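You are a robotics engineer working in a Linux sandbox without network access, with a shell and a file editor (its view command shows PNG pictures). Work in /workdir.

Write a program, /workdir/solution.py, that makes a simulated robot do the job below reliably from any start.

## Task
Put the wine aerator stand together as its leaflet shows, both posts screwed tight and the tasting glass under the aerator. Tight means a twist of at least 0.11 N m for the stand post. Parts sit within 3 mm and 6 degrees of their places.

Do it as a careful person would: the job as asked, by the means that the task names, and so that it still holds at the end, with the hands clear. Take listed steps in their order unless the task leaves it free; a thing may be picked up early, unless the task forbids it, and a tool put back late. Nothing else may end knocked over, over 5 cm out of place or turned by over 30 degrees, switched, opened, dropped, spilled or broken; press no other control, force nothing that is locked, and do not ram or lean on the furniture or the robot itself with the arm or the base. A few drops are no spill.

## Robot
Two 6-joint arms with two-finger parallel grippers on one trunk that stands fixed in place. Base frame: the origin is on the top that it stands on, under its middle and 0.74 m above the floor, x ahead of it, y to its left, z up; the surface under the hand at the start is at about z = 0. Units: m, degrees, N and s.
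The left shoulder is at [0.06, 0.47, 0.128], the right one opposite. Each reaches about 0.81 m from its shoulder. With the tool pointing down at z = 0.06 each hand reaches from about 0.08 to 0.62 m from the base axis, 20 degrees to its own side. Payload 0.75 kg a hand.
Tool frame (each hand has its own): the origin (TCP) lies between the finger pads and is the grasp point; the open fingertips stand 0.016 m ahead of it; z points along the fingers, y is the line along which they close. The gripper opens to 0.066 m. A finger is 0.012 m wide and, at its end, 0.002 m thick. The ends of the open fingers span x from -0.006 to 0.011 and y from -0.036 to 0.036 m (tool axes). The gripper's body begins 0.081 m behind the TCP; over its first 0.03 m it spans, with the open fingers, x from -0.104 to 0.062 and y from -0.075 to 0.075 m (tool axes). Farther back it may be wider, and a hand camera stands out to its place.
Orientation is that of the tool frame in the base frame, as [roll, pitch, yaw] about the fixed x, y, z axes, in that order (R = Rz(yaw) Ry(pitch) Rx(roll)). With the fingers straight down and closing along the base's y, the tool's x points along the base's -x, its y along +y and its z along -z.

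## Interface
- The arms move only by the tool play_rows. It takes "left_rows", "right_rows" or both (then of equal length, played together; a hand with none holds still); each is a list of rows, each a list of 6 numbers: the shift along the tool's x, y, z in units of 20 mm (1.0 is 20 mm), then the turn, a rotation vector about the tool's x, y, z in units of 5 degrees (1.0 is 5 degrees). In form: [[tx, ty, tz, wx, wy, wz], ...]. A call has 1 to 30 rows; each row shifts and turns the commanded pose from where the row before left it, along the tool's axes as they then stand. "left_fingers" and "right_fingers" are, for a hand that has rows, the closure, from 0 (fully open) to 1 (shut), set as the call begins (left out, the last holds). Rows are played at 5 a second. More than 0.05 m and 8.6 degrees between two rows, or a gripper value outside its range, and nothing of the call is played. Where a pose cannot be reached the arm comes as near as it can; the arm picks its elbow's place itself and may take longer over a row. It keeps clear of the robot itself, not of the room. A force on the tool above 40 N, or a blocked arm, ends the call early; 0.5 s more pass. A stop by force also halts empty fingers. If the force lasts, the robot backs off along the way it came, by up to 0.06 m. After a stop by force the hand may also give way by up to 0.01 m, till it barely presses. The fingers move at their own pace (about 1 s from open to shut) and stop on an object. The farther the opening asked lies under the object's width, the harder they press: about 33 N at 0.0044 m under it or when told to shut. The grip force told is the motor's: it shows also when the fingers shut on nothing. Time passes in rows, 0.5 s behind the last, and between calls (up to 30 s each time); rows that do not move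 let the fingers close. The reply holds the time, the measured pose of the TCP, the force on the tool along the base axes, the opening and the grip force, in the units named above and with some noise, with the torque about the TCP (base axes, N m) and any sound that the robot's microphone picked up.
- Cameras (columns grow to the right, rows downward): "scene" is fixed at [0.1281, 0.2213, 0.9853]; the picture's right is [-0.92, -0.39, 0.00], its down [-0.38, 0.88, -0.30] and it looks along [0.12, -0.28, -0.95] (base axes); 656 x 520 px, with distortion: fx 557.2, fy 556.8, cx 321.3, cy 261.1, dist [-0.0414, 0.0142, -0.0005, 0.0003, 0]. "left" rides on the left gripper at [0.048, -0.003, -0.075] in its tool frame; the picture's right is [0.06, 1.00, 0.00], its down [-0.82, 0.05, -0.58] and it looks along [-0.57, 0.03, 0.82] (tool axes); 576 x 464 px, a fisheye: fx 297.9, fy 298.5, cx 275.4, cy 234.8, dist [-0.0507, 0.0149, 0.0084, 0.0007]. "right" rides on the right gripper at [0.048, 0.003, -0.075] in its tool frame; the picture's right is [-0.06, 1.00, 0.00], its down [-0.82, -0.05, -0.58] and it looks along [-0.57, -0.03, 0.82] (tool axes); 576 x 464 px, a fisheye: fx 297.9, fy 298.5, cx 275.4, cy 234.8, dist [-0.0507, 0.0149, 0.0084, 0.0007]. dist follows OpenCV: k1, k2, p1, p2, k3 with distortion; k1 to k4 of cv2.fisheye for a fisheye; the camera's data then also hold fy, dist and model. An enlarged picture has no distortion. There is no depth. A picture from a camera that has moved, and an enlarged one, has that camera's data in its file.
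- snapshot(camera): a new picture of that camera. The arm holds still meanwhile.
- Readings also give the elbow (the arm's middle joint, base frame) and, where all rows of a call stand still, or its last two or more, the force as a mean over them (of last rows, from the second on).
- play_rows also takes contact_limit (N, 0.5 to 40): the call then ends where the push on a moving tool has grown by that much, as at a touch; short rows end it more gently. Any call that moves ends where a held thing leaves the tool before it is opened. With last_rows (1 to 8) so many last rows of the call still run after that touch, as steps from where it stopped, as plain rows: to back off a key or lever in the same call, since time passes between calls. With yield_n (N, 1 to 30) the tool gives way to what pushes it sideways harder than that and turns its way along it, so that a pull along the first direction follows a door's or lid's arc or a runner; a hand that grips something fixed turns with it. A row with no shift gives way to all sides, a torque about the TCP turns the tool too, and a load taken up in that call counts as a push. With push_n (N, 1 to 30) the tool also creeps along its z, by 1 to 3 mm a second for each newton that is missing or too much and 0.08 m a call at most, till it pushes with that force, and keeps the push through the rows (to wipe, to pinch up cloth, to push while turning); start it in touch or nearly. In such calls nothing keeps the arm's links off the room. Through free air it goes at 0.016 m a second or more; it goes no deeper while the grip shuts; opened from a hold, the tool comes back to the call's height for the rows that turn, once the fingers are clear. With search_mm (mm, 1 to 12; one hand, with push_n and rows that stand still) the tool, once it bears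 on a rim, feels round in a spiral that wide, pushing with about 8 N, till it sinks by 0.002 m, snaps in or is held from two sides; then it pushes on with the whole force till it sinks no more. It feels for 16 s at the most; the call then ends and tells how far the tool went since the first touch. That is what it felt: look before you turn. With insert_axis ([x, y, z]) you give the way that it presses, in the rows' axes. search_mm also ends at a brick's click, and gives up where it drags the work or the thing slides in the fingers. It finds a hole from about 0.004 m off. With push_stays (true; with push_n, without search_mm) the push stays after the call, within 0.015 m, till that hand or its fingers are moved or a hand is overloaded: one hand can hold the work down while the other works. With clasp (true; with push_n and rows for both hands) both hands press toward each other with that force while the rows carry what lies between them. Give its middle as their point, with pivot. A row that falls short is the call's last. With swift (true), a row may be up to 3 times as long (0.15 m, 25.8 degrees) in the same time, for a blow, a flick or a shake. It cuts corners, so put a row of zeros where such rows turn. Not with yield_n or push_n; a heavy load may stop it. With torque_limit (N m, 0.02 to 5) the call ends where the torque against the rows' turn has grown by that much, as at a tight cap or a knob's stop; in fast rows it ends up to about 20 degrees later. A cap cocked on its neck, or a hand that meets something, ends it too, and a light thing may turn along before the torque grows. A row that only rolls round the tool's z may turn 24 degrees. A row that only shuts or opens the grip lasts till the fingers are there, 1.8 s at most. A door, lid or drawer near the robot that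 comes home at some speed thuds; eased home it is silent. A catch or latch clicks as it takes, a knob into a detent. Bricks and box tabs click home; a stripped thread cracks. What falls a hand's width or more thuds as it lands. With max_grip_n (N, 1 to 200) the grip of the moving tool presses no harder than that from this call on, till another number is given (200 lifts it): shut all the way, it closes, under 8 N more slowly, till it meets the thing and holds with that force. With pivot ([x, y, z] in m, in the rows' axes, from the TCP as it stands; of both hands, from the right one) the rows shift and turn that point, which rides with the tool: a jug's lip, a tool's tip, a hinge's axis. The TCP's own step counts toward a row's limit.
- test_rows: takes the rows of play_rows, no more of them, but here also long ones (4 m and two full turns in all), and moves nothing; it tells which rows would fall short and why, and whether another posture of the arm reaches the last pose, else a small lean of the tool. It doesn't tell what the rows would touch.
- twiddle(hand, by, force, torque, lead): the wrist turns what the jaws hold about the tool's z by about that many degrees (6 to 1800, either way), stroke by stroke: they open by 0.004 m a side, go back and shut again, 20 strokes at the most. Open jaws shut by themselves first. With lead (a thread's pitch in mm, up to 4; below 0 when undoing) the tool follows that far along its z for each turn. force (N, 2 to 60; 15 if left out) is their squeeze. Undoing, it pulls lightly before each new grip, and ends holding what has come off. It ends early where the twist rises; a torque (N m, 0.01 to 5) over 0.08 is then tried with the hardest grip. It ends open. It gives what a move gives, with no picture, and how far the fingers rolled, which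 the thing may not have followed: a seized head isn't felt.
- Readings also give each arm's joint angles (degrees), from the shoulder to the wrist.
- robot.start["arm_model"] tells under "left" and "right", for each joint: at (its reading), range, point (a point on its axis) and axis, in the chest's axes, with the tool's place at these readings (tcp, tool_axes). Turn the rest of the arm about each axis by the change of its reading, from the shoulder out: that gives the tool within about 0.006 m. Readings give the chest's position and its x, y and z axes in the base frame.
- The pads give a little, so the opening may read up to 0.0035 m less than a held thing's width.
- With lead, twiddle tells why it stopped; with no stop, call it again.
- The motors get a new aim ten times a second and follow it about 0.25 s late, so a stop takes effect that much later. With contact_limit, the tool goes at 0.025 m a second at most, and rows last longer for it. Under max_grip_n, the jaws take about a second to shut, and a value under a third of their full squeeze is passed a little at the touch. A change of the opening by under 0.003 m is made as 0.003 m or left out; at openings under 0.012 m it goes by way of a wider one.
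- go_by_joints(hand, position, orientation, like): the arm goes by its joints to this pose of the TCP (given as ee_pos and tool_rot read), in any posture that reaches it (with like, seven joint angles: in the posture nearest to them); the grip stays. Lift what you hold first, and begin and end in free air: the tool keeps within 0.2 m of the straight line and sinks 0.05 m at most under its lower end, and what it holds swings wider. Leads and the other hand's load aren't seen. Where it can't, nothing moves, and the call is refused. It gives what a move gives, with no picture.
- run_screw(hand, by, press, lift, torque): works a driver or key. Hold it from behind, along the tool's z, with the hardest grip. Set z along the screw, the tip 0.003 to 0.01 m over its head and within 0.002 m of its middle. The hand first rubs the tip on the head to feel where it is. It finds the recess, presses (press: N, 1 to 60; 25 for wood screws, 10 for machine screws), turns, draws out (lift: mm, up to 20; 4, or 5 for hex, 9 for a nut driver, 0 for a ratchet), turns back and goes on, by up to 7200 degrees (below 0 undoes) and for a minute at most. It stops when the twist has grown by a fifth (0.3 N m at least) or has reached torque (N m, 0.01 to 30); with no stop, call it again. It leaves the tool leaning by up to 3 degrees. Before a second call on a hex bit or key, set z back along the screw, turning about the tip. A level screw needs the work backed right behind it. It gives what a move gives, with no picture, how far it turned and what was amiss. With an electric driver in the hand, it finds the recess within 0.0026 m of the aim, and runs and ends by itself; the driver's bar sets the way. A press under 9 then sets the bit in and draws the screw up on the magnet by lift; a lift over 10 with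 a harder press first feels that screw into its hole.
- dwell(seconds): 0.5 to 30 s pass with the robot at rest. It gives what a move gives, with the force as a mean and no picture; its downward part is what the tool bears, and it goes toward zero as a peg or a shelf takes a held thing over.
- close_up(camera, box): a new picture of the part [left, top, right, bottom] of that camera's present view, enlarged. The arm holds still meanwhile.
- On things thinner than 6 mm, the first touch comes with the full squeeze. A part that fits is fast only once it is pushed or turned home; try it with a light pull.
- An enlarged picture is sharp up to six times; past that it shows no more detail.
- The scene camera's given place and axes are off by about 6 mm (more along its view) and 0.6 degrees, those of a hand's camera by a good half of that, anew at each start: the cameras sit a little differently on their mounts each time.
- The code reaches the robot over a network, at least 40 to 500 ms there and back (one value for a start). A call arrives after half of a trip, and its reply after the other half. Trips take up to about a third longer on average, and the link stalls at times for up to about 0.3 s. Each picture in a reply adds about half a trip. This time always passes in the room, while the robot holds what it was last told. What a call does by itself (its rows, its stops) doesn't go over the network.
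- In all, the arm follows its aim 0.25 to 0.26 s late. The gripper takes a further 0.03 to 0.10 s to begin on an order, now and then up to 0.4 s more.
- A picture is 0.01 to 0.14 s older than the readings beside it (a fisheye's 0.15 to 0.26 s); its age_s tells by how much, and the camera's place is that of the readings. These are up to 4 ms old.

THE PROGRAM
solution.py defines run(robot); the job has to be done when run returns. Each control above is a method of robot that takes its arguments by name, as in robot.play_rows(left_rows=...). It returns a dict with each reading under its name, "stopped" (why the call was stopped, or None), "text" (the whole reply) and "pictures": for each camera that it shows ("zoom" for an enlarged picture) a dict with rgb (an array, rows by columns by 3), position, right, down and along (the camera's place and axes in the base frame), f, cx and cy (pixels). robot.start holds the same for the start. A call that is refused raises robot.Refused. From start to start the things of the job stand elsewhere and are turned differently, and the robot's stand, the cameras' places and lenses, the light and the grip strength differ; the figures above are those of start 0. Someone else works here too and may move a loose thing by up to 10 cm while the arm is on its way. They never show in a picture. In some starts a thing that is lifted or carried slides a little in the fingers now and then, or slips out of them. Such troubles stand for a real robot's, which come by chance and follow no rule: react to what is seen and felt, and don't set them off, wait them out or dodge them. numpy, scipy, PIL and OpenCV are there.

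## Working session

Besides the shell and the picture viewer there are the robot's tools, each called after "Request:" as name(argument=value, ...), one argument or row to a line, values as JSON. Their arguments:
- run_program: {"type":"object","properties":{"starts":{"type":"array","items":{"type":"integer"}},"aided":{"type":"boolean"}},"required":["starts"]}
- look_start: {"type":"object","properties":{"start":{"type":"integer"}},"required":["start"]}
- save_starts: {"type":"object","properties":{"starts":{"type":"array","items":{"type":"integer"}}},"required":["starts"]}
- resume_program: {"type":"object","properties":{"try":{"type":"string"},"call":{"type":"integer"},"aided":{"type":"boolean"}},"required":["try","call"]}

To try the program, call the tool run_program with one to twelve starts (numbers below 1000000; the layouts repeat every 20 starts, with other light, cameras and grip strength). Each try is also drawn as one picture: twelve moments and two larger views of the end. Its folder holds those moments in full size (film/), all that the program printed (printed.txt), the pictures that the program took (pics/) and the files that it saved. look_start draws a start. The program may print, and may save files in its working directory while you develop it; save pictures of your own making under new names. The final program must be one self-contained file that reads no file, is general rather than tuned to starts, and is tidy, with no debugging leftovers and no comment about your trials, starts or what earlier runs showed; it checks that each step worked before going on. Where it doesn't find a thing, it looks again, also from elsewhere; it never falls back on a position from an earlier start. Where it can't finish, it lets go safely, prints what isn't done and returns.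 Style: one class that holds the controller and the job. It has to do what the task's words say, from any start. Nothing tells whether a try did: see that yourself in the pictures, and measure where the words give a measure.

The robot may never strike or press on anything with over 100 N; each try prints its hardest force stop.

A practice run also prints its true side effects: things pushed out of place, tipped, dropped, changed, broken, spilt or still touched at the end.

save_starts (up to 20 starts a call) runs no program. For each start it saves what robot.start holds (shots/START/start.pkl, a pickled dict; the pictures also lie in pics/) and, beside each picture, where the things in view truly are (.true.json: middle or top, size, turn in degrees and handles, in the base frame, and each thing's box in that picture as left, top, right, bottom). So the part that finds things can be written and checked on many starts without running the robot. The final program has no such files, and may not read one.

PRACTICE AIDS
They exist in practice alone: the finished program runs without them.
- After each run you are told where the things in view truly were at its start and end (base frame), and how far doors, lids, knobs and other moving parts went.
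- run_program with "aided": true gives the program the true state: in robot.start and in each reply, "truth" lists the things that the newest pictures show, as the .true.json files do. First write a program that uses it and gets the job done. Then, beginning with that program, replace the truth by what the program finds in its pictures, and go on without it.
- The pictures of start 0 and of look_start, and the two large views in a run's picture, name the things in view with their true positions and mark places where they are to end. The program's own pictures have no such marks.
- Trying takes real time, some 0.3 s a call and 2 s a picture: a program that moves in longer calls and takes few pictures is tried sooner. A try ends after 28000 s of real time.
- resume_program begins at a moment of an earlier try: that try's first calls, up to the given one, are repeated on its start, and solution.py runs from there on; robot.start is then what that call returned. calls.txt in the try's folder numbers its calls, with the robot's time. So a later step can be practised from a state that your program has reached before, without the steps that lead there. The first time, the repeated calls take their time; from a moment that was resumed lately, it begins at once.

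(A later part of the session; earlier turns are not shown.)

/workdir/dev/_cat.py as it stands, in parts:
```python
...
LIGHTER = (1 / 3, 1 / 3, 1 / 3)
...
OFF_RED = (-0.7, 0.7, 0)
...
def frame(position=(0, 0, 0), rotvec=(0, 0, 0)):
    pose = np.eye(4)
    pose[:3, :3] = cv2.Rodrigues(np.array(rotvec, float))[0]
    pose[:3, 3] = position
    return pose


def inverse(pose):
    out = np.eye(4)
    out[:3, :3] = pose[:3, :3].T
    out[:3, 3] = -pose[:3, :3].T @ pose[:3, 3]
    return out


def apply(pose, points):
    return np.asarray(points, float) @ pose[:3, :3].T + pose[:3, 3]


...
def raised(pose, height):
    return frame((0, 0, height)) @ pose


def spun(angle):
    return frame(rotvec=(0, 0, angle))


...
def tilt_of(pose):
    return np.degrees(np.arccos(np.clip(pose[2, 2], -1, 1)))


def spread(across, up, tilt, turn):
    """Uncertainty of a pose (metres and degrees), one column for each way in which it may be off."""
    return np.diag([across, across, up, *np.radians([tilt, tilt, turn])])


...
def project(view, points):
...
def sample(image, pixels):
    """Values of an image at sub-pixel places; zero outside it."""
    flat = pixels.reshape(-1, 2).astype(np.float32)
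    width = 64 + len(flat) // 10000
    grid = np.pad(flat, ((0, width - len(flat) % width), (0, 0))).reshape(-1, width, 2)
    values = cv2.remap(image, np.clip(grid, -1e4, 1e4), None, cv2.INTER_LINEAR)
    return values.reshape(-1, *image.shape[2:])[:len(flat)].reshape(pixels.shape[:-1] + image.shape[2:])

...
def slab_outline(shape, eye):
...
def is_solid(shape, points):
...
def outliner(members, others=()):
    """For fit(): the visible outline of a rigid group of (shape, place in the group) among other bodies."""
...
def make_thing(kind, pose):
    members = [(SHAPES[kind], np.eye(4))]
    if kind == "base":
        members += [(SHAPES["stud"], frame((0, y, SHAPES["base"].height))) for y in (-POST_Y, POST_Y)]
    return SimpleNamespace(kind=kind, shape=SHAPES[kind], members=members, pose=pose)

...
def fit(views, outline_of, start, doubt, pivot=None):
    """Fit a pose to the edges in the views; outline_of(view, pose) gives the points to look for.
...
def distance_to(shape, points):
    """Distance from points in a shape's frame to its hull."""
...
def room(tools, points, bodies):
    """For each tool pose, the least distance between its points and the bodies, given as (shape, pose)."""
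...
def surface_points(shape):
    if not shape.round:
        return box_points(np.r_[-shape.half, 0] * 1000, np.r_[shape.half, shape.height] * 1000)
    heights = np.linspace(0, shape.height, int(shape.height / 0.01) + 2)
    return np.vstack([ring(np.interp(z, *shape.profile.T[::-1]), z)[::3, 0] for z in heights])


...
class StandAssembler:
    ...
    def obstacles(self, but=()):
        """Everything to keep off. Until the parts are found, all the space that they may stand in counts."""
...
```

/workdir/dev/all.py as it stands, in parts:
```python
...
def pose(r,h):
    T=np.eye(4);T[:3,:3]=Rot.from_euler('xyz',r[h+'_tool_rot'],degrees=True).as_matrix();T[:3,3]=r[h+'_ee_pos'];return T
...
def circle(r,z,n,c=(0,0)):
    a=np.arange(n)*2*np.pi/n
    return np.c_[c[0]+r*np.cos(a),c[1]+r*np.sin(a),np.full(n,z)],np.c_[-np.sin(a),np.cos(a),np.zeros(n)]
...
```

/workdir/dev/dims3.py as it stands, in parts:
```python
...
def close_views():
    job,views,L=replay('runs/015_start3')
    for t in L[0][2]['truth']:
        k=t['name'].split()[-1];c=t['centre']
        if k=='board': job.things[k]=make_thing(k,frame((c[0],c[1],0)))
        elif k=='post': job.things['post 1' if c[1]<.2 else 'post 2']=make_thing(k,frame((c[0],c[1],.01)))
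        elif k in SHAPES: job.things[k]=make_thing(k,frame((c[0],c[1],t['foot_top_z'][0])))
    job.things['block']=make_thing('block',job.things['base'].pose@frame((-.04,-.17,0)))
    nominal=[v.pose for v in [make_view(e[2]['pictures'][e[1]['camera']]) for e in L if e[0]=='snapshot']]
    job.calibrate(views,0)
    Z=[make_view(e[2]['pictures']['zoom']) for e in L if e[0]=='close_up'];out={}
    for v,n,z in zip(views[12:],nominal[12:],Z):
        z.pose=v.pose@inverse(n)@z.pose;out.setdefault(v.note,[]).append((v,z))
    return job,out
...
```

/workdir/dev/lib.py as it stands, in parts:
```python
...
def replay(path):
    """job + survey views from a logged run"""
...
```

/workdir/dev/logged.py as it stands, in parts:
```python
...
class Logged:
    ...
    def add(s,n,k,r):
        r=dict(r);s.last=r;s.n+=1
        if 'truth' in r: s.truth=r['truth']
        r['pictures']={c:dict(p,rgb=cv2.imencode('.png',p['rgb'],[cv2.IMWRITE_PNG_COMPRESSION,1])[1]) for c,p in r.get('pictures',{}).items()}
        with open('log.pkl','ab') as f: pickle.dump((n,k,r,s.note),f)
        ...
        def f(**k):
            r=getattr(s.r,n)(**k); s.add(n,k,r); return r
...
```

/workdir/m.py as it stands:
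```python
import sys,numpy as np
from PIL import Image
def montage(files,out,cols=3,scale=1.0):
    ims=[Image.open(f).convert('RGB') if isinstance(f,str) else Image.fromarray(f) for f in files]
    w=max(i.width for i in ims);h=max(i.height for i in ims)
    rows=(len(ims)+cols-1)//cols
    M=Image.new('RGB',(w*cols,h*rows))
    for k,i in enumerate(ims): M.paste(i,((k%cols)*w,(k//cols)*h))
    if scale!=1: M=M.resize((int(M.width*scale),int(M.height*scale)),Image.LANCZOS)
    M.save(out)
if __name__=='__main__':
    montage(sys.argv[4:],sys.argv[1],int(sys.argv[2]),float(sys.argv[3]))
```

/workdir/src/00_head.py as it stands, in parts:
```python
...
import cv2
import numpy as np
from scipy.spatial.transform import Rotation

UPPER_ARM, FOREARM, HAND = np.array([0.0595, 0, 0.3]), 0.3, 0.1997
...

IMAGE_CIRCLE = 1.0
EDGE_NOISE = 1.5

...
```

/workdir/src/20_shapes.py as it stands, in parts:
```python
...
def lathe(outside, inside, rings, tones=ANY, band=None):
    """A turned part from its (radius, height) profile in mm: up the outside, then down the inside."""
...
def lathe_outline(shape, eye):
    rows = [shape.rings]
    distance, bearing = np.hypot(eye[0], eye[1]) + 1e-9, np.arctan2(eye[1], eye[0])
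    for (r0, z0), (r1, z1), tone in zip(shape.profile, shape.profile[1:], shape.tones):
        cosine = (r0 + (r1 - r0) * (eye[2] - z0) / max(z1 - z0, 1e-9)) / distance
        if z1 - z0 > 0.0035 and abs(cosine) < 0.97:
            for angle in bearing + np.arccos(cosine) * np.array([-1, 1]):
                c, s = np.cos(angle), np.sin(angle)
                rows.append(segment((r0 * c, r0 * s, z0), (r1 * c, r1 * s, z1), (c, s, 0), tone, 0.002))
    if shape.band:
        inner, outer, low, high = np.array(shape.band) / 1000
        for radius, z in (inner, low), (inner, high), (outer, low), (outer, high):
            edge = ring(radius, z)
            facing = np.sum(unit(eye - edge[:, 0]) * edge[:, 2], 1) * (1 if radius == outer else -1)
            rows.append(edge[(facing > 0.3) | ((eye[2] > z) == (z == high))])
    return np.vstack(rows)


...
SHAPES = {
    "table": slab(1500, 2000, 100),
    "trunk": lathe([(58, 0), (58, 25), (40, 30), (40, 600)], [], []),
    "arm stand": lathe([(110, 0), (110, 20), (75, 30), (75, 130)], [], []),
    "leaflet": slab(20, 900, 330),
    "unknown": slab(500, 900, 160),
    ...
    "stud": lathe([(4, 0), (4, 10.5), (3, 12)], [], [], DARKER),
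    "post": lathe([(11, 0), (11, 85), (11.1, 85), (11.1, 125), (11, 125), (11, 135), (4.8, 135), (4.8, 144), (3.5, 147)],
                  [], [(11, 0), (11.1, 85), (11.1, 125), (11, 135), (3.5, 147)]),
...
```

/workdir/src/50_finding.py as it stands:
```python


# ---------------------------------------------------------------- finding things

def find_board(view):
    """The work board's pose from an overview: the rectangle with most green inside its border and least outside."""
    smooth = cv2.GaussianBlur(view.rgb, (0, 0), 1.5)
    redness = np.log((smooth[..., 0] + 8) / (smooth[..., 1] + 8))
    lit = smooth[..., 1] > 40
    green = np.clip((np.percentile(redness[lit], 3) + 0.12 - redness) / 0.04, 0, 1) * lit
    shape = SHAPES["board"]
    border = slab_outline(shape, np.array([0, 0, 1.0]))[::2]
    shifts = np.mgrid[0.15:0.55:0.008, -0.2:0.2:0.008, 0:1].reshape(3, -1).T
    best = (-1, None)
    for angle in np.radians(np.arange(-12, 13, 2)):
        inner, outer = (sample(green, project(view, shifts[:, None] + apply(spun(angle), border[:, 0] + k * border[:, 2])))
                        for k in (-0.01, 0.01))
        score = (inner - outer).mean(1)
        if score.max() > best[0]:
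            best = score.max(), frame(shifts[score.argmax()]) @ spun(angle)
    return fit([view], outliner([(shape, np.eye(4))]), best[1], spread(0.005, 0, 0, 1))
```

View /workdir/v/a.png

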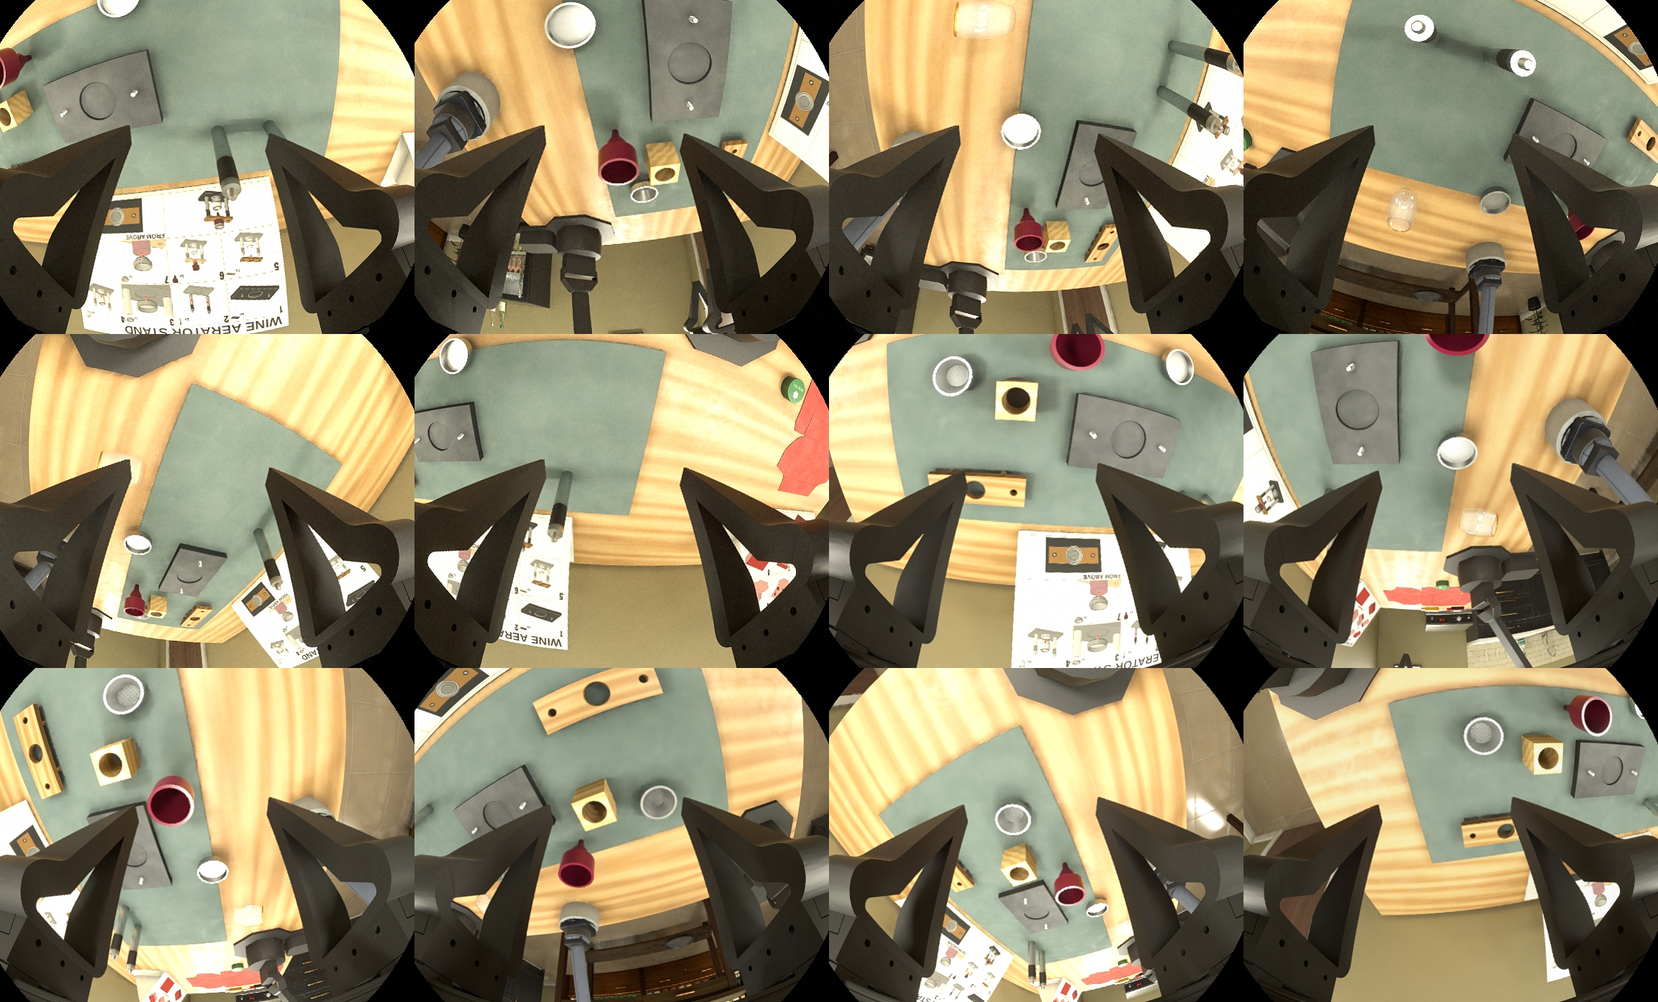

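```bash
cd /workdir && python3 - <<'EOF'
import re
p='src/20_shapes.py';s=open(p).read()
a=s.index('    "post": lathe(');b=s.index('}\nLEAFLET')
s=s[:a]+'''    "post": lathe([(11, 0), (11, 85), (11.2, 85), (11.2, 125), (11, 125), (11, 135), (4.8, 135), (4.8, 144), (3.5, 147)],
                  [], [(11, 0), (11.2, 85), (11.2, 125), (11, 135), (3.5, 147)]),
    "dish": lathe([(29, 0), (29, 16)], [(26, 16), (26, 4)], [(28.8, 0.3), (29, 16), (26, 16)]),
    "glass": lathe([(17, 0), (21, 5), (24, 13), (25.3, 19), (27, 28), (27.6, 36), (27.2, 46), (25.6, 58), (23.5, 69), (23.5, 72)],
                   [], [], band=(22, 24, 69, 72)),
    "aerator": lathe([(4.8, 0), (7, 16), (16, 34), (16, 50), (24, 50), (27, 53), (27, 85)], [(23, 85), (23, 60)],
                     [(4.8, 0, OFF_RED), (27, 53.2), (27, 85), (23.1, 85, LIGHTER)], OFF_RED),
    "strainer": lathe([(19, 0), (21.5, 14), (28, 14), (28, 26)], [(24.4, 26), (16, 3)],
                      [(28, 14), (28, 26), (24.4, 26), (16, 3)]),
'''+s[b:]
s=s.replace("for radius, z in (inner, low), (inner, high), (outer, low), (outer, high):","for radius, z in (inner, high), (outer, low), (outer, high):")
open(p,'w').write(s)
EOF
cat > dev/cache.py <<'EOF'
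from lib import *
import glob,os
os.makedirs('/workdir/cache',exist_ok=True)
def get(path):
    return replay(path)
RUNS=['012_start0','014_start1','014_start2','015_start3','012_start6','014_start8','012_start9','014_start11','014_start15','012_start16','014_start17']
def truth(L):
    out={}
    for e in L[::-1]:
        for t in e[2].get('truth',[]):
            k=t['name'].split()[-1]
            if k=='post': k='post %d'%round(t['centre'][1]*1000)
            out[k]=t
    return out
EOF
cat > dev/t9.py <<'EOF'
from cache import *
def ground(board,pts):
    local=apply(inverse(board),pts);inside=np.all(np.abs(local[...,:2])<SHAPES['board'].half,-1)
    return inside
def oddness(view,board):
    shades=np.log(cv2.GaussianBlur(view.rgb,(0,0),1.0)+10)
    g=np.mgrid[0.0:0.58:0.004,-0.52:0.52:0.004,0:1].reshape(3,-1).T
    on=ground(board,g);g[on,2]=.01
    px=project(view,g);ok=sample(view.usable,px)>.99
    best=np.full(shades.shape[:2],99.)
    region=np.zeros(shades.shape[:2],np.uint8)
    h=SHAPES['board'].half;c=np.array([(1,1),(1,-1),(-1,-1),(-1,1),(1,1)])*h
    pp=np.round(project(view,apply(board,np.vstack([np.linspace((*a,.01),(*b,.01),40) for a,b in zip(c,c[1:])])))).astype(np.int32)
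    cv2.fillPoly(region,[np.clip(pp,-3000,3000)],1)
    for cls,area in((on,cv2.dilate(region,np.ones((7,7)))),(~on,1-cv2.erode(region,np.ones((13,13))))):
        col=sample(shades,px[ok&cls])
        if len(col)<200: continue
        mean=np.median(col,0);cov=np.eye(3)*.05**2+.3**2
        for _ in range(4):
            d=col-mean;m=np.sum(d@np.linalg.inv(cov)*d,1)<9
            mean=col[m].mean(0);cov=np.cov(col[m].T)+np.eye(3)*.008**2+.06**2
        d=shades-mean;dist=np.sqrt(np.sum(d@np.linalg.inv(cov)*d,2))
        best=np.where(area>0,np.minimum(best,dist),best)
    return np.clip((best-2)/2.5,0,1).astype(np.float32)
ims=[]
for r in RUNS:
    job,views,L=get('/workdir/runs/'+r);views=views[:12];B=job.things['board'].pose
    t0=time.time()
    g=np.mgrid[0.0:0.58:0.0025,-0.52:0.52:0.0025,0:1][...,0].transpose(1,2,0)
    O=[oddness(v,B) for v in views]
    if r=='014_start1': montage([np.uint8(255*o*v.usable) for o,v in zip(O,views)],'/workdir/v/b.png',4,.5)
    H=[]
    for z in(.022,.11):
        g[...,2]=z;num=0;den=0
        for v,o in zip(views,O):
            px=project(v,g);w=sample(v.usable,px)*(.25/np.linalg.norm(g-v.pose[:3,3],axis=-1))**2
            num=num+w*sample(o,px);den=den+w
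        H.append(num/(den+.1))
    im=np.uint8(255*np.dstack([H[0],H[0],H[0]*0+H[1]]))[::-1,::-1].copy()
    for k,t in truth(L).items():
        c=t['centre'];cv2.circle(im,(int((.52-c[1])/.0025),int((.58-c[0])/.0025)),2,(255,0,0),-1)
    cv2.putText(im,r[4:],(5,15),0,.5,(0,255,0));ims.append(im);print(r,time.time()-t0)
montage(ims,'/workdir/v/a.png',3,1.2)
EOF
cd dev && python3 t9.py
```

```text
012_start0 0.408184289932251
014_start1 0.47885799407958984
014_start2 0.39378809928894043
015_start3 0.39952802658081055
012_start6 0.4256305694580078
014_start8 0.4144260883331299
012_start9 0.41716718673706055
014_start11 0.42121338844299316
014_start15 0.41280269622802734
012_start16 0.4195983409881592
014_start17 0.3839893341064453
```

View /workdir/v/a.png

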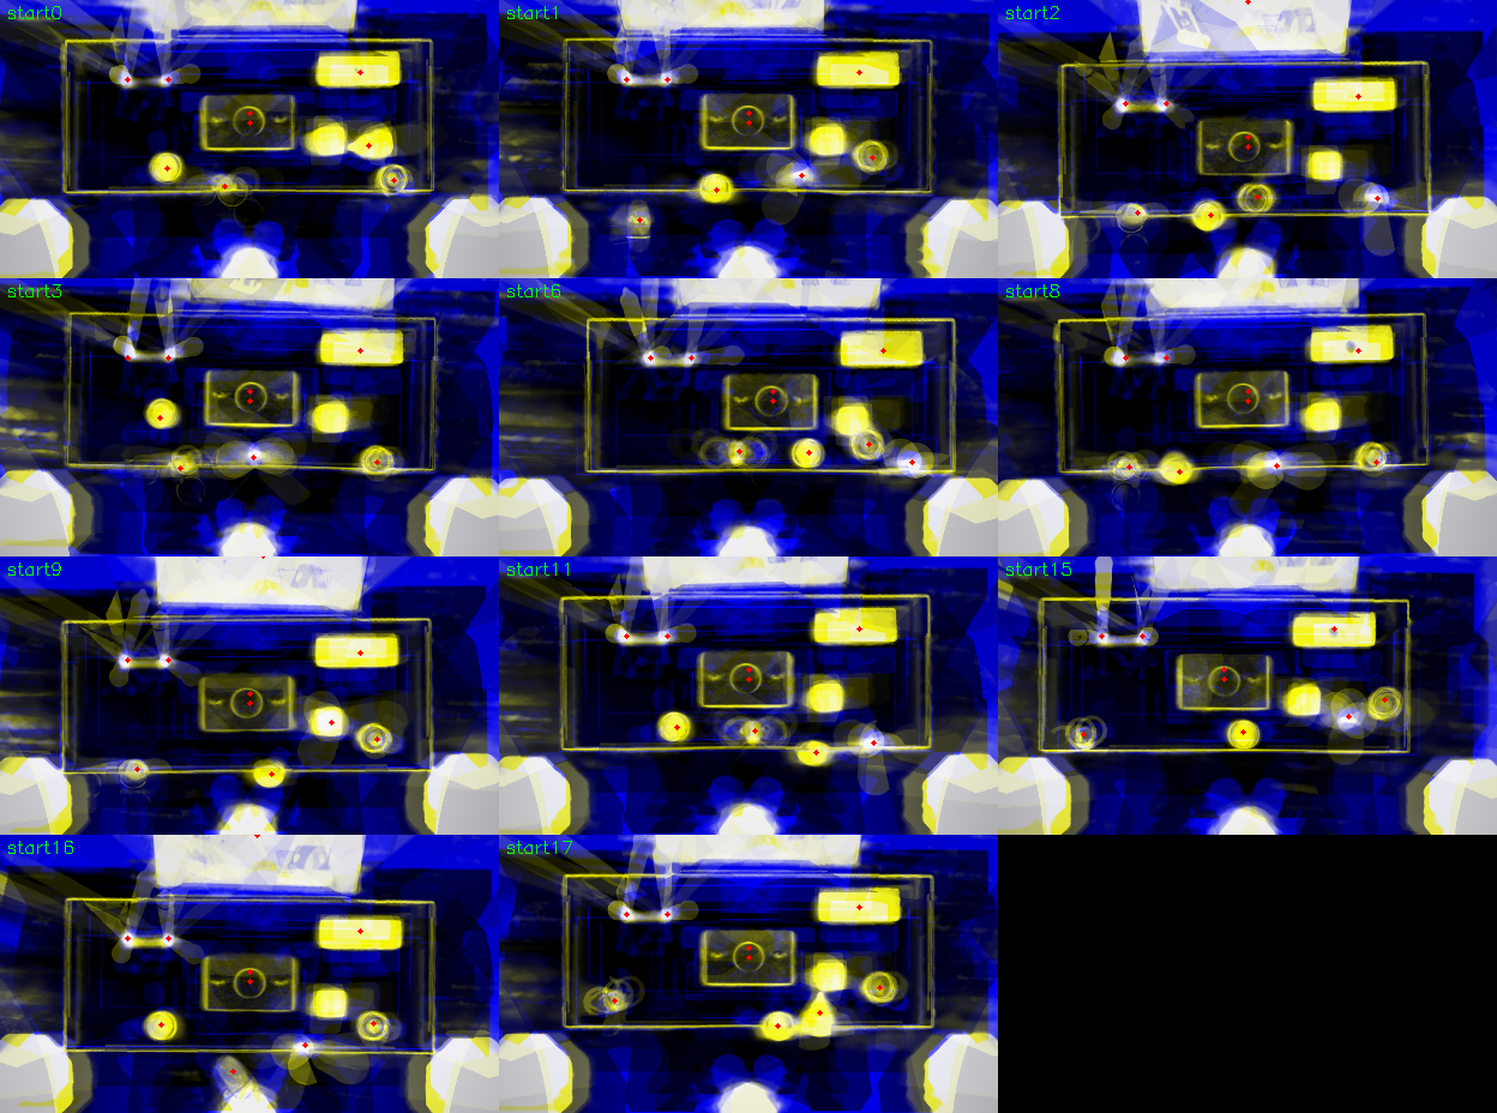

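```bash
cd /workdir && python3 - <<'EOF'
p='src/50_finding.py';s=open(p).read()
s+='''

def ground_height(board, points):
    on_board = np.all(np.abs(apply(inverse(board), points)[..., :2]) < SHAPES["board"].half, -1)
    return on_board * SHAPES["board"].height


def grounded(shape, pose, board):
    """The pose raised or lowered until the shape touches the board or the table."""
    points = apply(pose, surface_points(shape))
    return raised(pose, np.max(ground_height(board, points) - points[:, 2]))


def oddness(view, board):
    """For each pixel, from 0 to 1, how little it looks like the mat or the table top that lies behind it."""
    shades = np.log(cv2.GaussianBlur(view.rgb, (0, 0), 1.0) + 10)
    points = WORK_AREA.reshape(-1, 3).copy()
    points[:, 2] = ground_height(board, points)
    pixels = project(view, points)
    border = apply(board, slab_outline(SHAPES["board"], np.array([0, 0, 1.0]))[:, 0])
    border = border[np.argsort(np.arctan2(*(border - board[:3, 3]).T[:2]))]
    mat = cv2.fillPoly(np.zeros(shades.shape[:2], np.uint8), [np.int32(np.clip(project(view, border), -5000, 5000))], 1)
    least = np.full(mat.shape, 99, np.float32)
    for chosen, area in (points[:, 2] > 0, mat), (points[:, 2] == 0, 1 - mat):
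        colours = sample(shades, pixels[chosen & (sample(view.usable, pixels) > 0.99)])
        if len(colours) > 100:
            mean, scatter = np.median(colours, 0), np.eye(3) * 0.03 ** 2 + 0.3 ** 2
            for _ in range(4):
                far = np.sum((colours - mean) @ np.linalg.inv(scatter) * (colours - mean), 1)
                typical = colours[far <= np.percentile(far, 72)]
                mean, scatter = typical.mean(0), 1.8 * np.cov(typical.T) + np.eye(3) * 0.008 ** 2 + 0.07 ** 2
            far = np.sqrt(np.sum((shades - mean) @ np.linalg.inv(scatter) * (shades - mean), 2))
            least = np.where(cv2.dilate(area, np.ones((9, 9))) > 0, np.minimum(least, far), least)
    return np.clip((least - 2) / 2.5, 0, 1).astype(np.float32)


def vote(views, board):
    """For each cell of the work area, layer by layer above the ground, how much the views agree that it is filled."""
    cells = WORK_AREA + np.arange(0.5, 30)[:, None, None, None] * (0, 0, CELL)
    cells[..., 2] += ground_height(board, WORK_AREA)
    filled, weights = 0, 0.1
    for view in views:
        pixels = project(view, cells)
        weight = sample(view.usable, pixels) * 0.06 / np.sum((cells - view.pose[:3, 3]) ** 2, -1).clip(0.02, 0.2)
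        filled, weights = filled + weight * sample(oddness(view, board), pixels), weights + weight
    return np.float32(filled / weights)


def resting_turns(shape, tilts):
    """Orientations in which to look for a shape: each of its tilts in all the directions that look different."""
    turns = []
    for tilt in tilts:
        headings = [0] if shape.round and tilt % 180 == 0 else range(0, 360 if tilt else 180, 15)
        turns += [spun(np.radians(heading)) @ frame(rotvec=(0, np.radians(tilt), 0)) for heading in headings]
    return turns


def guesses(shape, tilts, filled, board, bodies, count):
    """The poses, clear of the bodies, at which the shape covers most of what is filled, with least around it."""
    probes = np.random.default_rng(0).uniform(-0.02, 0.02, (6000, 3))
    surface = surface_points(shape)
    probes += surface[np.arange(len(probes)) % len(surface)]
    distances = distance_to(shape, probes)
    inside, around = probes[distances <= 0][:70], probes[(distances > 0.008) & (distances < 0.018)][:100]
    pad = int(shape.reach / CELL) + 6
    windows = sliding_window_view(np.pad(filled, ((0, 0), (pad, pad), (pad, pad))), filled.shape[1:], (1, 2))
    found = []
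    for turn in resting_turns(shape, tilts):
        turn = turn @ frame((0, 0, -shape.height / 2))
        turn = raised(turn, -apply(turn, surface)[:, 2].min())
        means = []
        for points in apply(turn, inside), apply(turn, around):
            x, y, z = np.int32(np.floor(points / CELL + (pad + 0.5, pad + 0.5, 0))).T
            keep = (z >= 0) & (z < len(filled))
            means.append(windows[z[keep], x[keep], y[keep]].mean(0))
        score = means[0] - 0.8 * means[1]
        peaks = (score == cv2.dilate(score, np.ones((9, 9)))) & (score > 0.04)
        found += [(value, frame(place) @ turn) for value, place in zip(score[peaks], WORK_AREA[peaks])]
    poses = np.array([raised(pose, ground_height(board, pose[:3, 3])) for _, pose in sorted(found, key=lambda f: -f[0])])
    chosen = []
    for pose in poses[room(poses, inside, bodies) > 0] if found else ():
        if len(chosen) < count and all(mismatch(shape, pose, other) > 0.4 * shape.reach for other in chosen):
            chosen.append(pose)
    return [grounded(shape, pose, board) for pose in chosen]


def mismatch(shape, pose, other):
    """How far the ends of a shape lie apart in two poses."""
    if shape.round:
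        return np.linalg.norm((pose - other)[:3] @ [[0, 0], [0, 0], [0, shape.height], [1, 1]], axis=0).max()
    ends = np.array([(0, side * shape.half[1], shape.height / 2) for side in (1, -1)])
    return min(np.linalg.norm(apply(pose, ends) - apply(other, order), axis=1).max() for order in (ends, ends[::-1]))
'''
open(p,'w').write(s)
p='src/00_head.py';s=open(p).read()
s=s.replace("import numpy as np\n","import numpy as np\nfrom numpy.lib.stride_tricks import sliding_window_view\n")
s=s.replace("IMAGE_CIRCLE = 1.0\n","CELL = 0.005\nWORK_AREA = np.moveaxis(np.mgrid[0.02:0.54:CELL, -0.52:0.52:CELL, 0:1][..., 0], 0, -1)\nIMAGE_CIRCLE = 1.0\n")
open(p,'w').write(s)
EOF
cat > dev/t9.py <<'EOF'
from cache import *
TILTS=dict(base=[0],block=[0],bridge=[0],post=[0,90],aerator=[0,68,180],dish=[0,25,180],strainer=[0,40,180],glass=[0,78,180])
for r in RUNS[int(sys.argv[1]):int(sys.argv[2])]:
    job,views,L=get('/workdir/runs/'+r);views=views[:12];B=job.things['board'].pose;T=truth(L)
    t0=time.time();H=vote(views,B);print(r,'vote',round(time.time()-t0,2))
    off=B[:3,3]-(*T['board']['centre'][:2],0)
    fixed=[b for b in job.obstacles() if b[0] not in(SHAPES['unknown'],SHAPES['table'],SHAPES['board'])]
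    for k,tl in TILTS.items():
        sh=SHAPES[k];t0=time.time();G=guesses(sh,tl,H,B,fixed,40);t1=time.time()
        cs=[np.add(t['centre'],off) for n,t in T.items() if n.startswith(k)] or [np.add(T['base']['centre'],off)+(-.04,-.17,0)]
        rank=[next((i for i,g in enumerate(G) if np.linalg.norm((apply(g,(0,0,sh.height/2))-c)[:2])<.012),None) for c in cs]
        out=[]
        if rank[0] is not None:
            g=G[rank[0]];f=fit(views,outliner(make_thing(k,g).members),g,spread(.005,.003,6,6*(not sh.round)),apply(g,(0,0,sh.height/2)))
            out=[round(tilt_of(g)),round(f.score,2),f.count,(apply(f.pose,(0,0,sh.height/2))-cs[0])*1e3,round(tilt_of(f.pose),1),round(time.time()-t1,2)]
        print('  ',k,rank,round(t1-t0,2),*out)
EOF
cd dev && python3 t9.py 0 4
```

```text
012_start0 vote 0.74Traceback (most recent call last):
  File "/workdir/dev/t9.py", line 7, in <module>
    fixed=[b for b in job.obstacles() if b[0] not in(SHAPES['unknown'],SHAPES['table'],SHAPES['board'])]
                                         ^^^^^^^^^^^^^^^^^^^^^^^^^^^^^^^^^^^^^^^^^^^^^^^^^^^^^^^^^^^^^^
ValueError: The truth value of an array with more than one element is ambiguous. Use a.any() or a.all()
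```

```bash
cd /workdir/dev && sed -i "s/if b\[0\] not in(SHAPES\['unknown'\],SHAPES\['table'\],SHAPES\['board'\])/if not any(b[0] is SHAPES[n] for n in('unknown','table','board'))/" t9.py && (python3 t9.py 0 2 & python3 t9.py 5 7 > /tmp/o2; wait; cat /tmp/o2)
```

```text
012_start0 vote 1.25
   base [15] 0.09 0 0.61 2963 [ 0.65 -0.29 -4.9 ] 0.1 1.06
   block [5] 0.1 0 0.63 1026 [ 1.52 -0.57 13.3 ] 0.1 0.44
   bridge [0] 0.08 0 0.66 1575 [1.46 0.01 0.88] 0.7 0.73
   post [13, 2] 0.27 0 0.59 1293 [-0.1   0.18  0.83] 0.0 1.03
   aerator [2] 0.13 68 0.46 1569 [ 1.68 -0.72  1.36] 69.1 0.56
   dish [0] 0.13 0 0.54 1424 [-0.38 -0.57  0.88] 1.3 0.42
   strainer [None] 0.17
   glass [None] 0.16
014_start1 vote 0.89
   base [11] 0.06 0 0.63 3062 [-0.17  0.21 -4.74] 0.1 1.03
   block [0] 0.18 0 0.68 1051 [-1.06  0.5  13.14] 0.3 0.35
   bridge [1] 0.09 0 0.71 1526 [-1.21 -0.24  1.01] 0.3 0.63
   post [8, 2] 0.13 0 0.68 1347 [ 0.78 -0.04  0.94] 0.0 0.7
   aerator [1] 0.18 0 0.62 1844 [-0.81  0.84  0.95] 0.1 0.73
   dish [3] 0.14 25 0.37 1465 [1.56 2.22 7.27] 14.5 0.39
   strainer [2] 0.16 0 0.58 1539 [-1.49  0.61  1.11] 0.1 0.52
   glass [None] 0.14
014_start8 vote 1.12
   base [9] 0.13 0 0.64 3029 [-0.05 -0.64 -5.34] 0.1 1.18
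   block [0] 0.1 0 0.64 1039 [ 3.35 -1.37 12.69] 0.5 0.49
   bridge [1] 0.08 0 0.66 1439 [4.42 1.67 1.15] 0.4 0.56
   post [7, 0] 0.13 0 0.63 1244 [-3.8   1.49  0.88] 0.1 0.75
   aerator [1] 0.12 0 0.57 1824 [ 0.91 -3.47  0.08] 0.1 0.84
   dish [0] 0.21 25 0.47 1397 [-3.28 -3.46  0.28] 21.8 0.4
   strainer [22] 0.12 0 0.56 1175 [ 5.4  -3.34  0.67] 0.3 0.39
   glass [18] 0.16 0 0.43 1286 [-6.86 -3.12  0.61] 2.3 0.76
012_start9 vote 1.23
   base [11] 0.09 0 0.49 3368 [-0.07  0.   -4.57] 0.3 1.31
   block [3] 0.16 0 0.24 960 [ 0.98 -0.36 14.03] 1.3 0.34
   bridge [0] 0.2 0 0.64 1624 [1.74 0.86 0.98] 0.3 0.76
   post [2, 1] 0.11 0 0.56 1469 [-1.37  0.36  1.08] 0.2 0.48
   aerator [6] 0.1 68 0.1 1755 [  6.36  13.07 -23.3 ] 62.0 0.33
   dish [19] 0.1 180 0.37 833 [-0.19 -1.11  1.25] 160.2 0.14
   strainer [9] 0.11 0 0.5 1258 [ 1.95 -0.75  1.  ] 0.7 0.21
   glass [None] 0.1
```

```bash
cd /workdir && python3 - <<'EOF'
p='src/50_finding.py';s=open(p).read()
a=s.index('def oddness(')
s=s[:a]+'''def corners_in(view, points):
    return np.int32(np.clip(project(view, points), -5000, 5000))


def oddness(view, board):
    """For each pixel, from 0 to 1, how little it looks like the mat or the table top that lies behind it."""
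    shades = np.log(cv2.GaussianBlur(view.rgb, (0, 0), 1.0) + 10)
    points = WORK_AREA.reshape(-1, 3).copy()
    points[:, 2] = ground_height(board, points)
    pixels = project(view, points)
    border = apply(board, slab_outline(SHAPES["board"], np.array([0, 0, 1.0]))[:, 0])
    border = border[np.argsort(np.arctan2(*(border - board[:3, 3]).T[:2]))]
    mat = cv2.fillPoly(np.zeros(shades.shape[:2], np.uint8), [corners_in(view, border)], 1)
    least = np.full(mat.shape, 99, np.float32)
    for chosen, area in (points[:, 2] > 0, mat), (points[:, 2] == 0, 1 - mat):
        colours = sample(shades, pixels[chosen & (sample(view.usable, pixels) > 0.99)])
        if len(colours) > 100:
            mean, scatter = np.median(colours, 0), np.eye(3) * 0.03 ** 2 + 0.3 ** 2
            for _ in range(4):
                far = np.sum((colours - mean) @ np.linalg.inv(scatter) * (colours - mean), 1)
                typical = colours[far <= np.percentile(far, 72)]
                mean, scatter = typical.mean(0), 1.8 * np.cov(typical.T) + np.eye(3) * 0.008 ** 2 + 0.07 ** 2
            far = np.sqrt(np.sum((shades - mean) @ np.linalg.inv(scatter) * (shades - mean), 2))
            least = np.where(cv2.dilate(area, np.ones((9, 9))) > 0, np.minimum(least, far), least)
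    sides = [corners_in(view, border - (0, 0, drop)) for drop in (0, 0.004, 0.008)]
    return cv2.polylines(np.float32(np.clip((least - 2) / 2.5, 0, 1)), sides, True, 0, 4)


def vote(views, board, bodies):
    """For each cell of the work area, layer by layer above the ground, how much the views agree that it is filled.

    What shows one of the known bodies has no say.
    """
    cells = WORK_AREA + np.arange(0.5, 30)[:, None, None, None] * (0, 0, CELL)
    cells[..., 2] += ground_height(board, WORK_AREA)
    known = [apply(pose, surface_points(shape)) for shape, pose in bodies if shape.reach < 0.15]
    filled, weights = 0, 0.3
    for view in views:
        unexplained = view.usable.copy()
        for points in known:
            if np.all(apply(inverse(view.pose), points)[:, 2] > 0):
                cv2.fillConvexPoly(unexplained, cv2.convexHull(corners_in(view, points)), 0)
        pixels = project(view, cells)
        weight = sample(unexplained, pixels) * 0.06 / np.sum((cells - view.pose[:3, 3]) ** 2, -1).clip(0.02, 0.2)
        filled, weights = filled + weight * sample(oddness(view, board), pixels), weights + weight
    return np.float32(filled / weights)


def guesses(shape, tilt, filled, board, bodies, count):
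    """Poses with this tilt, clear of the bodies, at which the shape covers much that is filled, with little around."""
    surface = surface_points(shape)
    probes = np.random.default_rng(0).uniform(-0.02, 0.02, (6000, 3)) + np.resize(surface, (6000, 3))
    distances = distance_to(shape, probes)
    inside, around = probes[distances <= 0][:90], probes[(distances > 0.006) & (distances < 0.018)][:120]
    pad = int(shape.reach / CELL) + 6
    windows = sliding_window_view(np.pad(filled, ((0, 0), (pad, pad), (pad, pad))), filled.shape[1:], (1, 2))
    found = []
    for heading in [0] if shape.round and tilt % 180 == 0 else range(0, 360 if tilt else 180, 15):
        turn = spun(np.radians(heading)) @ frame(rotvec=(0, np.radians(tilt), 0)) @ frame((0, 0, -shape.height / 2))
        turn = raised(turn, -apply(turn, surface)[:, 2].min())
        means = []
        for points in apply(turn, inside), apply(turn, around):
            x, y, z = np.int32(np.floor(points / CELL + (pad + 0.5, pad + 0.5, 0))).T
            keep = (z >= 0) & (z < len(filled))
            means.append(windows[z[keep], x[keep], y[keep]].mean(0))
        score = means[0] - means[1]
        peaks = (score == cv2.dilate(score, np.ones((9, 9)))) & (score > 0.02)
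        found += [(value, frame(place) @ turn) for value, place in zip(score[peaks], WORK_AREA[peaks])]
    chosen = []
    for _, pose in sorted(found, key=lambda item: -item[0])[:300]:
        pose = grounded(shape, pose, board)
        if all(mismatch(shape, pose, other) > 0.4 * shape.reach for other in chosen) \\
                and all(is_solid(body, apply(inverse(place) @ pose, inside)).mean() < 0.12 for body, place in bodies):
            chosen.append(pose)
            if len(chosen) == count:
                break
    return chosen


def mismatch(shape, pose, other):
    """How far the ends of a shape lie apart in two poses."""
    if shape.round:
        ends = np.array([(0, 0, 0), (0, 0, max(shape.height, shape.radius))])
        return np.linalg.norm(apply(pose, ends) - apply(other, ends), axis=1).max()
    ends = np.array([(0, side * shape.half[1], shape.height / 2) for side in (1, -1)])
    return min(np.linalg.norm(apply(pose, ends) - apply(other, order), axis=1).max() for order in (ends, ends[::-1]))
'''
open(p,'w').write(s)
EOF
cat > dev/t9.py <<'EOF'
from cache import *
TILTS=dict(bridge=[0],aerator=[0,68,180],base=[0],block=[0],post=[0,90],dish=[0,25,180],strainer=[0,45,180],glass=[0,78,180])
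for r in RUNS[int(sys.argv[1])::2]:
    job,views,L=get('/workdir/runs/'+r);views=views[:12];B=job.things['board'].pose;T=truth(L);print(r)
    off=B[:3,3]-(*T['board']['centre'][:2],0)
    fixed=[b for b in job.obstacles() if not any(b[0] is SHAPES[n] for n in('unknown','table','board'))]
    for k in 'bridge aerator base block post post dish strainer glass'.split():
        if k in('bridge','base','dish','glass'):H=vote(views,B,fixed)
        sh=SHAPES[k];t0=time.time();res=[]
        cs=[np.add(t['centre'],off) for n,t in T.items() if n.startswith(k)] or [np.add(T['base']['centre'],off)+(-.04,-.17,0)]
        for tl in TILTS[k]:
          for i,g in enumerate(guesses(sh,tl,H,B,fixed,5)):
            c=apply(g,(0,0,sh.height/2));near=sorted(views,key=lambda v:np.linalg.norm(v.pose[:3,3]-c)+1-sample(v.usable,project(v,c[None]))[0])[:5]
            f=fit(near,outliner(make_thing(k,g).members,[b for b in fixed if b[0].reach<.15]),g,spread(.005,.003,3+5*(tl%180>0),6*(not sh.round or tl%180>0)),c)
            e=min(np.linalg.norm((apply(f.pose,(0,0,sh.height/2))-c0)[:2]) for c0 in cs)
            res.append((f.score,tl,i,e,f))
        res.sort(key=lambda x:-x[0]);f=res[0][4];fixed+=[(s,f.pose@p) for s,p in make_thing(k,g).members]
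        print(f'   {k:8}{time.time()-t0:4.1f}s tilt {tilt_of(f.pose):3.0f} ',' '.join(f"{s:.2f}{'*' if e<.009 else ''}({tl},{i})" for s,tl,i,e,_ in res[:4]))
EOF
cd dev && export OMP_NUM_THREADS=1 OPENBLAS_NUM_THREADS=1 && (python3 t9.py 0 & python3 t9.py 1 > /tmp/o2; wait; cat /tmp/o2)
```

```text
012_start0
   bridge   0.9s tilt   1  0.65*(0,2) 0.36(0,0) 0.31(0,1) 0.17(0,3)
   aerator  2.8s tilt 176  0.23(180,3) 0.21(180,1) 0.21(180,0) 0.15(68,0)
   base     1.5s tilt   3  0.07(0,4) 0.07(0,1) 0.06(0,0) 0.06(0,3)
   block    0.6s tilt   1  0.66*(0,3) 0.16(0,0) 0.15(0,4) 0.14(0,1)
   post     2.4s tilt   0  0.61*(0,1) 0.53*(0,0) 0.29(90,2) 0.25(90,0)
   post     2.3s tilt   0  0.53*(0,0) 0.29(90,2) 0.25(90,0) 0.24(90,1)
   dish     1.7s tilt 180  0.64*(180,0) 0.57*(25,3) 0.57*(25,2) 0.57*(0,0)
   strainer 1.7s tilt 178  0.57(180,0) 0.42(45,0) 0.34(45,1) 0.18(180,2)
   glass    2.3s tilt   1  0.40*(0,0) 0.21(180,1) 0.20(180,2) 0.20(0,2)
014_start2
   bridge   1.0s tilt   0  0.70*(0,0) 0.43(0,2) 0.30(0,1) 0.14(0,4)
   aerator  2.8s tilt   0  0.52*(0,0) 0.20(180,0) 0.19(180,2) 0.17(68,2)
   base     1.8s tilt   0  0.47*(0,1) 0.44*(0,0) 0.17(0,2) 0.05(0,4)
   block    0.6s tilt   0  0.70*(0,0) 0.70*(0,1) 0.70*(0,4) 0.70*(0,2)
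   post     2.0s tilt   0  0.56*(0,1) 0.52*(0,0) 0.24(90,4) 0.22(0,3)
   post     2.0s tilt   0  0.52*(0,0) 0.24(90,4) 0.22(0,2) 0.22(90,1)
   dish     2.1s tilt   0  0.54*(0,1) 0.53*(25,4) 0.52*(180,1) 0.40(25,0)
   strainer 2.1s tilt   0  0.57*(0,0) 0.40(0,1) 0.36*(45,3) 0.36*(45,0)
   glass    2.2s tilt   2  0.43*(0,0) 0.21*(180,0) 0.21(180,1) 0.19(180,2)
012_start6
   bridge   0.7s tilt   3  0.43(0,3) 0.41*(0,0) 0.21(0,2) 0.20(0,1)
   aerator  2.7s tilt   1  0.53*(0,0) 0.19(180,4) 0.15(0,2) 0.13(180,0)
   base     1.5s tilt   1  0.51*(0,2) 0.07(0,4) 0.06(0,3) 0.06(0,1)
   block    0.6s tilt   0  0.62*(0,3) 0.18(0,4) 0.14(0,2) 0.13(0,1)
   post     1.8s tilt   0  0.59*(0,1) 0.54*(0,0) 0.33(90,0) 0.23(90,4)
   post     1.7s tilt   0  0.54*(0,0) 0.33(90,0) 0.23(90,4) 0.21(90,3)
   dish     1.9s tilt 178  0.57*(180,0) 0.55(180,1) 0.48*(25,3) 0.48*(0,0)
   strainer 2.3s tilt   0  0.55*(0,2) 0.34(45,2) 0.31*(180,1) 0.31(45,4)
   glass    2.0s tilt   2  0.40*(0,0) 0.22(180,2) 0.21*(180,0) 0.19(0,4)
012_start9
   bridge   1.0s tilt   0  0.66*(0,0) 0.42*(0,1) 0.25(0,2) 0.13(0,3)
   aerator  2.1s tilt   1  0.55*(0,0) 0.20(180,0) 0.15(68,3) 0.13*(180,1)
   base     1.6s tilt   0  0.42*(0,1) 0.41*(0,0) 0.15(0,2) 0.15(0,4)
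   block    0.5s tilt   2  0.25*(0,4) 0.21(0,2) 0.20(0,1) 0.18(0,3)
   post     1.9s tilt   0  0.56*(0,1) 0.55*(0,0) 0.25(0,4) 0.21(90,3)
   post     1.9s tilt   0  0.55*(0,0) 0.25(0,3) 0.21(90,3) 0.18(90,0)
   dish     1.6s tilt 180  0.47(180,0) 0.42(0,0) 0.41(25,0) 0.41(25,2)
   strainer 1.7s tilt  31  0.47*(45,3) 0.44*(45,1) 0.43*(45,0) 0.37*(45,2)
   glass    2.3s tilt   2  0.39*(0,0) 0.18(180,2) 0.17*(180,0) 0.13(180,1)
014_start15
   bridge   0.9s tilt   1  0.40*(0,2) 0.35(0,0) 0.26(0,4) 0.22(0,1)
   aerator  2.5s tilt   0  0.56*(0,0) 0.18(68,4) 0.17(180,0) 0.16(68,3)
   base     1.5s tilt   0  0.54*(0,1) 0.23(0,0) 0.16*(0,4) 0.06(0,3)
   block    0.7s tilt   0  0.65*(0,4) 0.18(0,1) 0.14(0,3) 0.13(0,2)
   post     1.6s tilt   0  0.57*(0,1) 0.54*(0,0) 0.37(90,1) 0.32(0,2)
   post     1.6s tilt   1  0.54*(0,0) 0.37(90,1) 0.31(90,0) 0.30(0,1)
   dish     2.0s tilt 179  0.62*(180,0) 0.58*(0,0) 0.58*(25,0) 0.47(180,2)
   strainer 2.3s tilt   1  0.58*(0,1) 0.38(45,0) 0.24(180,1) 0.20(0,0)
   glass    1.8s tilt   1  0.41*(0,0) 0.26*(180,0) 0.25(0,2) 0.24(180,1)
014_start17
   bridge   1.0s tilt   1  0.72*(0,2) 0.38(0,1) 0.37(0,0) 0.18(0,4)
   aerator  2.5s tilt 173  0.23(180,0) 0.18(0,4) 0.16(180,3) 0.13(68,2)
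   base     1.4s tilt   0  0.61*(0,3) 0.21(0,4) 0.07(0,2) 0.07(0,1)
   block    0.5s tilt   1  0.70*(0,0) 0.70*(0,3) 0.70*(0,1) 0.19(0,2)
   post     2.0s tilt   0  0.62*(0,1) 0.60*(0,0) 0.24(0,2) 0.19(90,3)
   post     2.1s tilt   0  0.60*(0,0) 0.19(90,3) 0.19(0,1) 0.19(90,0)
   dish     1.7s tilt 179  0.60*(180,0) 0.58*(0,0) 0.55*(25,1) 0.39*(25,3)
   strainer 1.9s tilt   4  0.44(0,1) 0.19(45,1) 0.19(45,3) 0.18(45,4)
   glass    2.0s tilt   2  0.45*(0,0) 0.34(78,2) 0.33(78,0) 0.25(0,4)
014_start1
   bridge   0.9s tilt   1  0.45*(0,2) 0.45(0,1) 0.33(0,0) 0.18(0,3)
   aerator  2.6s tilt   0  0.61*(0,0) 0.22(180,0) 0.16(180,2) 0.16(68,1)
   base     1.7s tilt   0  0.61*(0,2) 0.20(0,4) 0.07(0,0) 0.05(0,1)
   block    0.6s tilt   0  0.67*(0,2) 0.67*(0,4) 0.19(0,1) 0.17(0,0)
   post     1.9s tilt   0  0.70*(0,1) 0.65*(0,0) 0.45(90,0) 0.42(90,2)
   post     1.8s tilt   0  0.65*(0,0) 0.45(90,0) 0.42(90,2) 0.37(90,1)
   dish     1.8s tilt 179  0.60*(180,1) 0.59*(0,1) 0.59*(25,4) 0.47(180,0)
   strainer 1.9s tilt   0  0.60*(0,0) 0.55*(180,0) 0.39*(45,0) 0.38*(45,1)
   glass    1.7s tilt 178  0.26(180,4) 0.23(78,0) 0.22(0,1) 0.17(180,2)
015_start3
   bridge   0.8s tilt   1  0.39*(0,2) 0.38(0,0) 0.25(0,1) 0.22(0,4)
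   aerator  2.8s tilt   1  0.56*(0,0) 0.23(180,0) 0.23(180,2) 0.16(180,1)
   base     1.8s tilt   1  0.07(0,4) 0.06(0,0) 0.06(0,3) 0.05(0,2)
   block    0.6s tilt   3  0.20(0,4) 0.19(0,3) 0.15(0,2) 0.13(0,0)
   post     2.1s tilt   0  0.58*(0,1) 0.48*(0,0) 0.38(90,0) 0.35(90,1)
   post     2.2s tilt   1  0.48*(0,0) 0.38(90,0) 0.35(90,1) 0.31(90,3)
   dish     2.0s tilt 178  0.68*(180,0) 0.59*(0,0) 0.44*(25,1) 0.43*(25,0)
   strainer 1.8s tilt  43  0.35(45,0) 0.31(45,4) 0.30(45,1) 0.20(45,2)
   glass    2.0s tilt   1  0.42*(0,0) 0.23(180,1) 0.21(78,0) 0.20*(180,2)
014_start8
   bridge   0.8s tilt   2  0.41(0,0) 0.40(0,1) 0.37(0,4) 0.17(0,2)
   aerator  2.6s tilt   0  0.64*(0,0) 0.20(180,0) 0.17(180,1) 0.15(68,3)
   base     1.7s tilt   0  0.46*(0,0) 0.21(0,2) 0.17*(0,1) 0.06(0,3)
   block    0.7s tilt   0  0.65*(0,1) 0.65*(0,0) 0.35*(0,4) 0.16(0,2)
   post     2.2s tilt   0  0.64*(0,2) 0.60*(0,0) 0.40(90,4) 0.34(90,2)
   post     2.0s tilt   1  0.60*(0,0) 0.40(90,4) 0.34(90,2) 0.33(90,0)
   dish     1.8s tilt  22  0.47*(25,1) 0.47*(25,2) 0.47(180,1) 0.35(0,1)
   strainer 2.2s tilt   0  0.58*(0,0) 0.35*(45,4) 0.33*(180,1) 0.31(45,1)
   glass    2.0s tilt   2  0.43*(0,0) 0.22*(180,0) 0.20(78,2) 0.19(0,3)
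014_start11
   bridge   0.8s tilt   0  0.67*(0,2) 0.47(0,1) 0.46(0,0) 0.16(0,3)
   aerator  2.4s tilt   0  0.55*(0,0) 0.21(180,0) 0.15(68,0) 0.13(180,3)
   base     1.4s tilt   0  0.56*(0,0) 0.53*(0,1) 0.18(0,3) 0.06(0,4)
   block    0.6s tilt   7  0.14(0,3) 0.14(0,2) 0.14(0,0) 0.12(0,4)
   post     2.0s tilt   0  0.67*(0,1) 0.59*(0,0) 0.20(0,2) 0.18(0,3)
   post     2.0s tilt   0  0.59*(0,0) 0.18(0,1) 0.18(0,2) 0.16(90,0)
   dish     1.7s tilt  37  0.30(25,0) 0.21(180,3) 0.19(25,4) 0.19(180,1)
   strainer 1.7s tilt  37  0.43*(45,3) 0.20(45,1) 0.19(180,3) 0.19(45,2)
   glass    2.2s tilt   2  0.43*(0,1) 0.27(78,4) 0.25(78,2) 0.24(78,1)
012_start16
   bridge   1.0s tilt   0  0.66*(0,0) 0.38*(0,1) 0.11(0,3) 0.10(0,4)
   aerator  2.7s tilt   0  0.52*(0,0) 0.19(180,1) 0.16(180,0) 0.13(68,4)
   base     1.8s tilt   0  0.44*(0,0) 0.42*(0,1) 0.16(0,3) 0.05(0,2)
   block    0.5s tilt   1  0.20(0,4) 0.20(0,3) 0.13(0,1) 0.12(0,2)
   post     2.5s tilt   0  0.60*(0,0) 0.60*(0,1) 0.42(90,1) 0.19(0,3)
   post     2.6s tilt   0  0.60*(0,0) 0.42(90,1) 0.19(0,2) 0.16(0,1)
   dish     1.8s tilt 178  0.66*(180,0) 0.58*(25,3) 0.58*(25,1) 0.58*(0,0)
   strainer 2.1s tilt 178  0.55(180,0) 0.34(45,0) 0.22(180,2) 0.20(45,3)
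   glass    2.4s tilt 175  0.25(180,4) 0.24(78,4) 0.23(78,2) 0.22(180,0)
```

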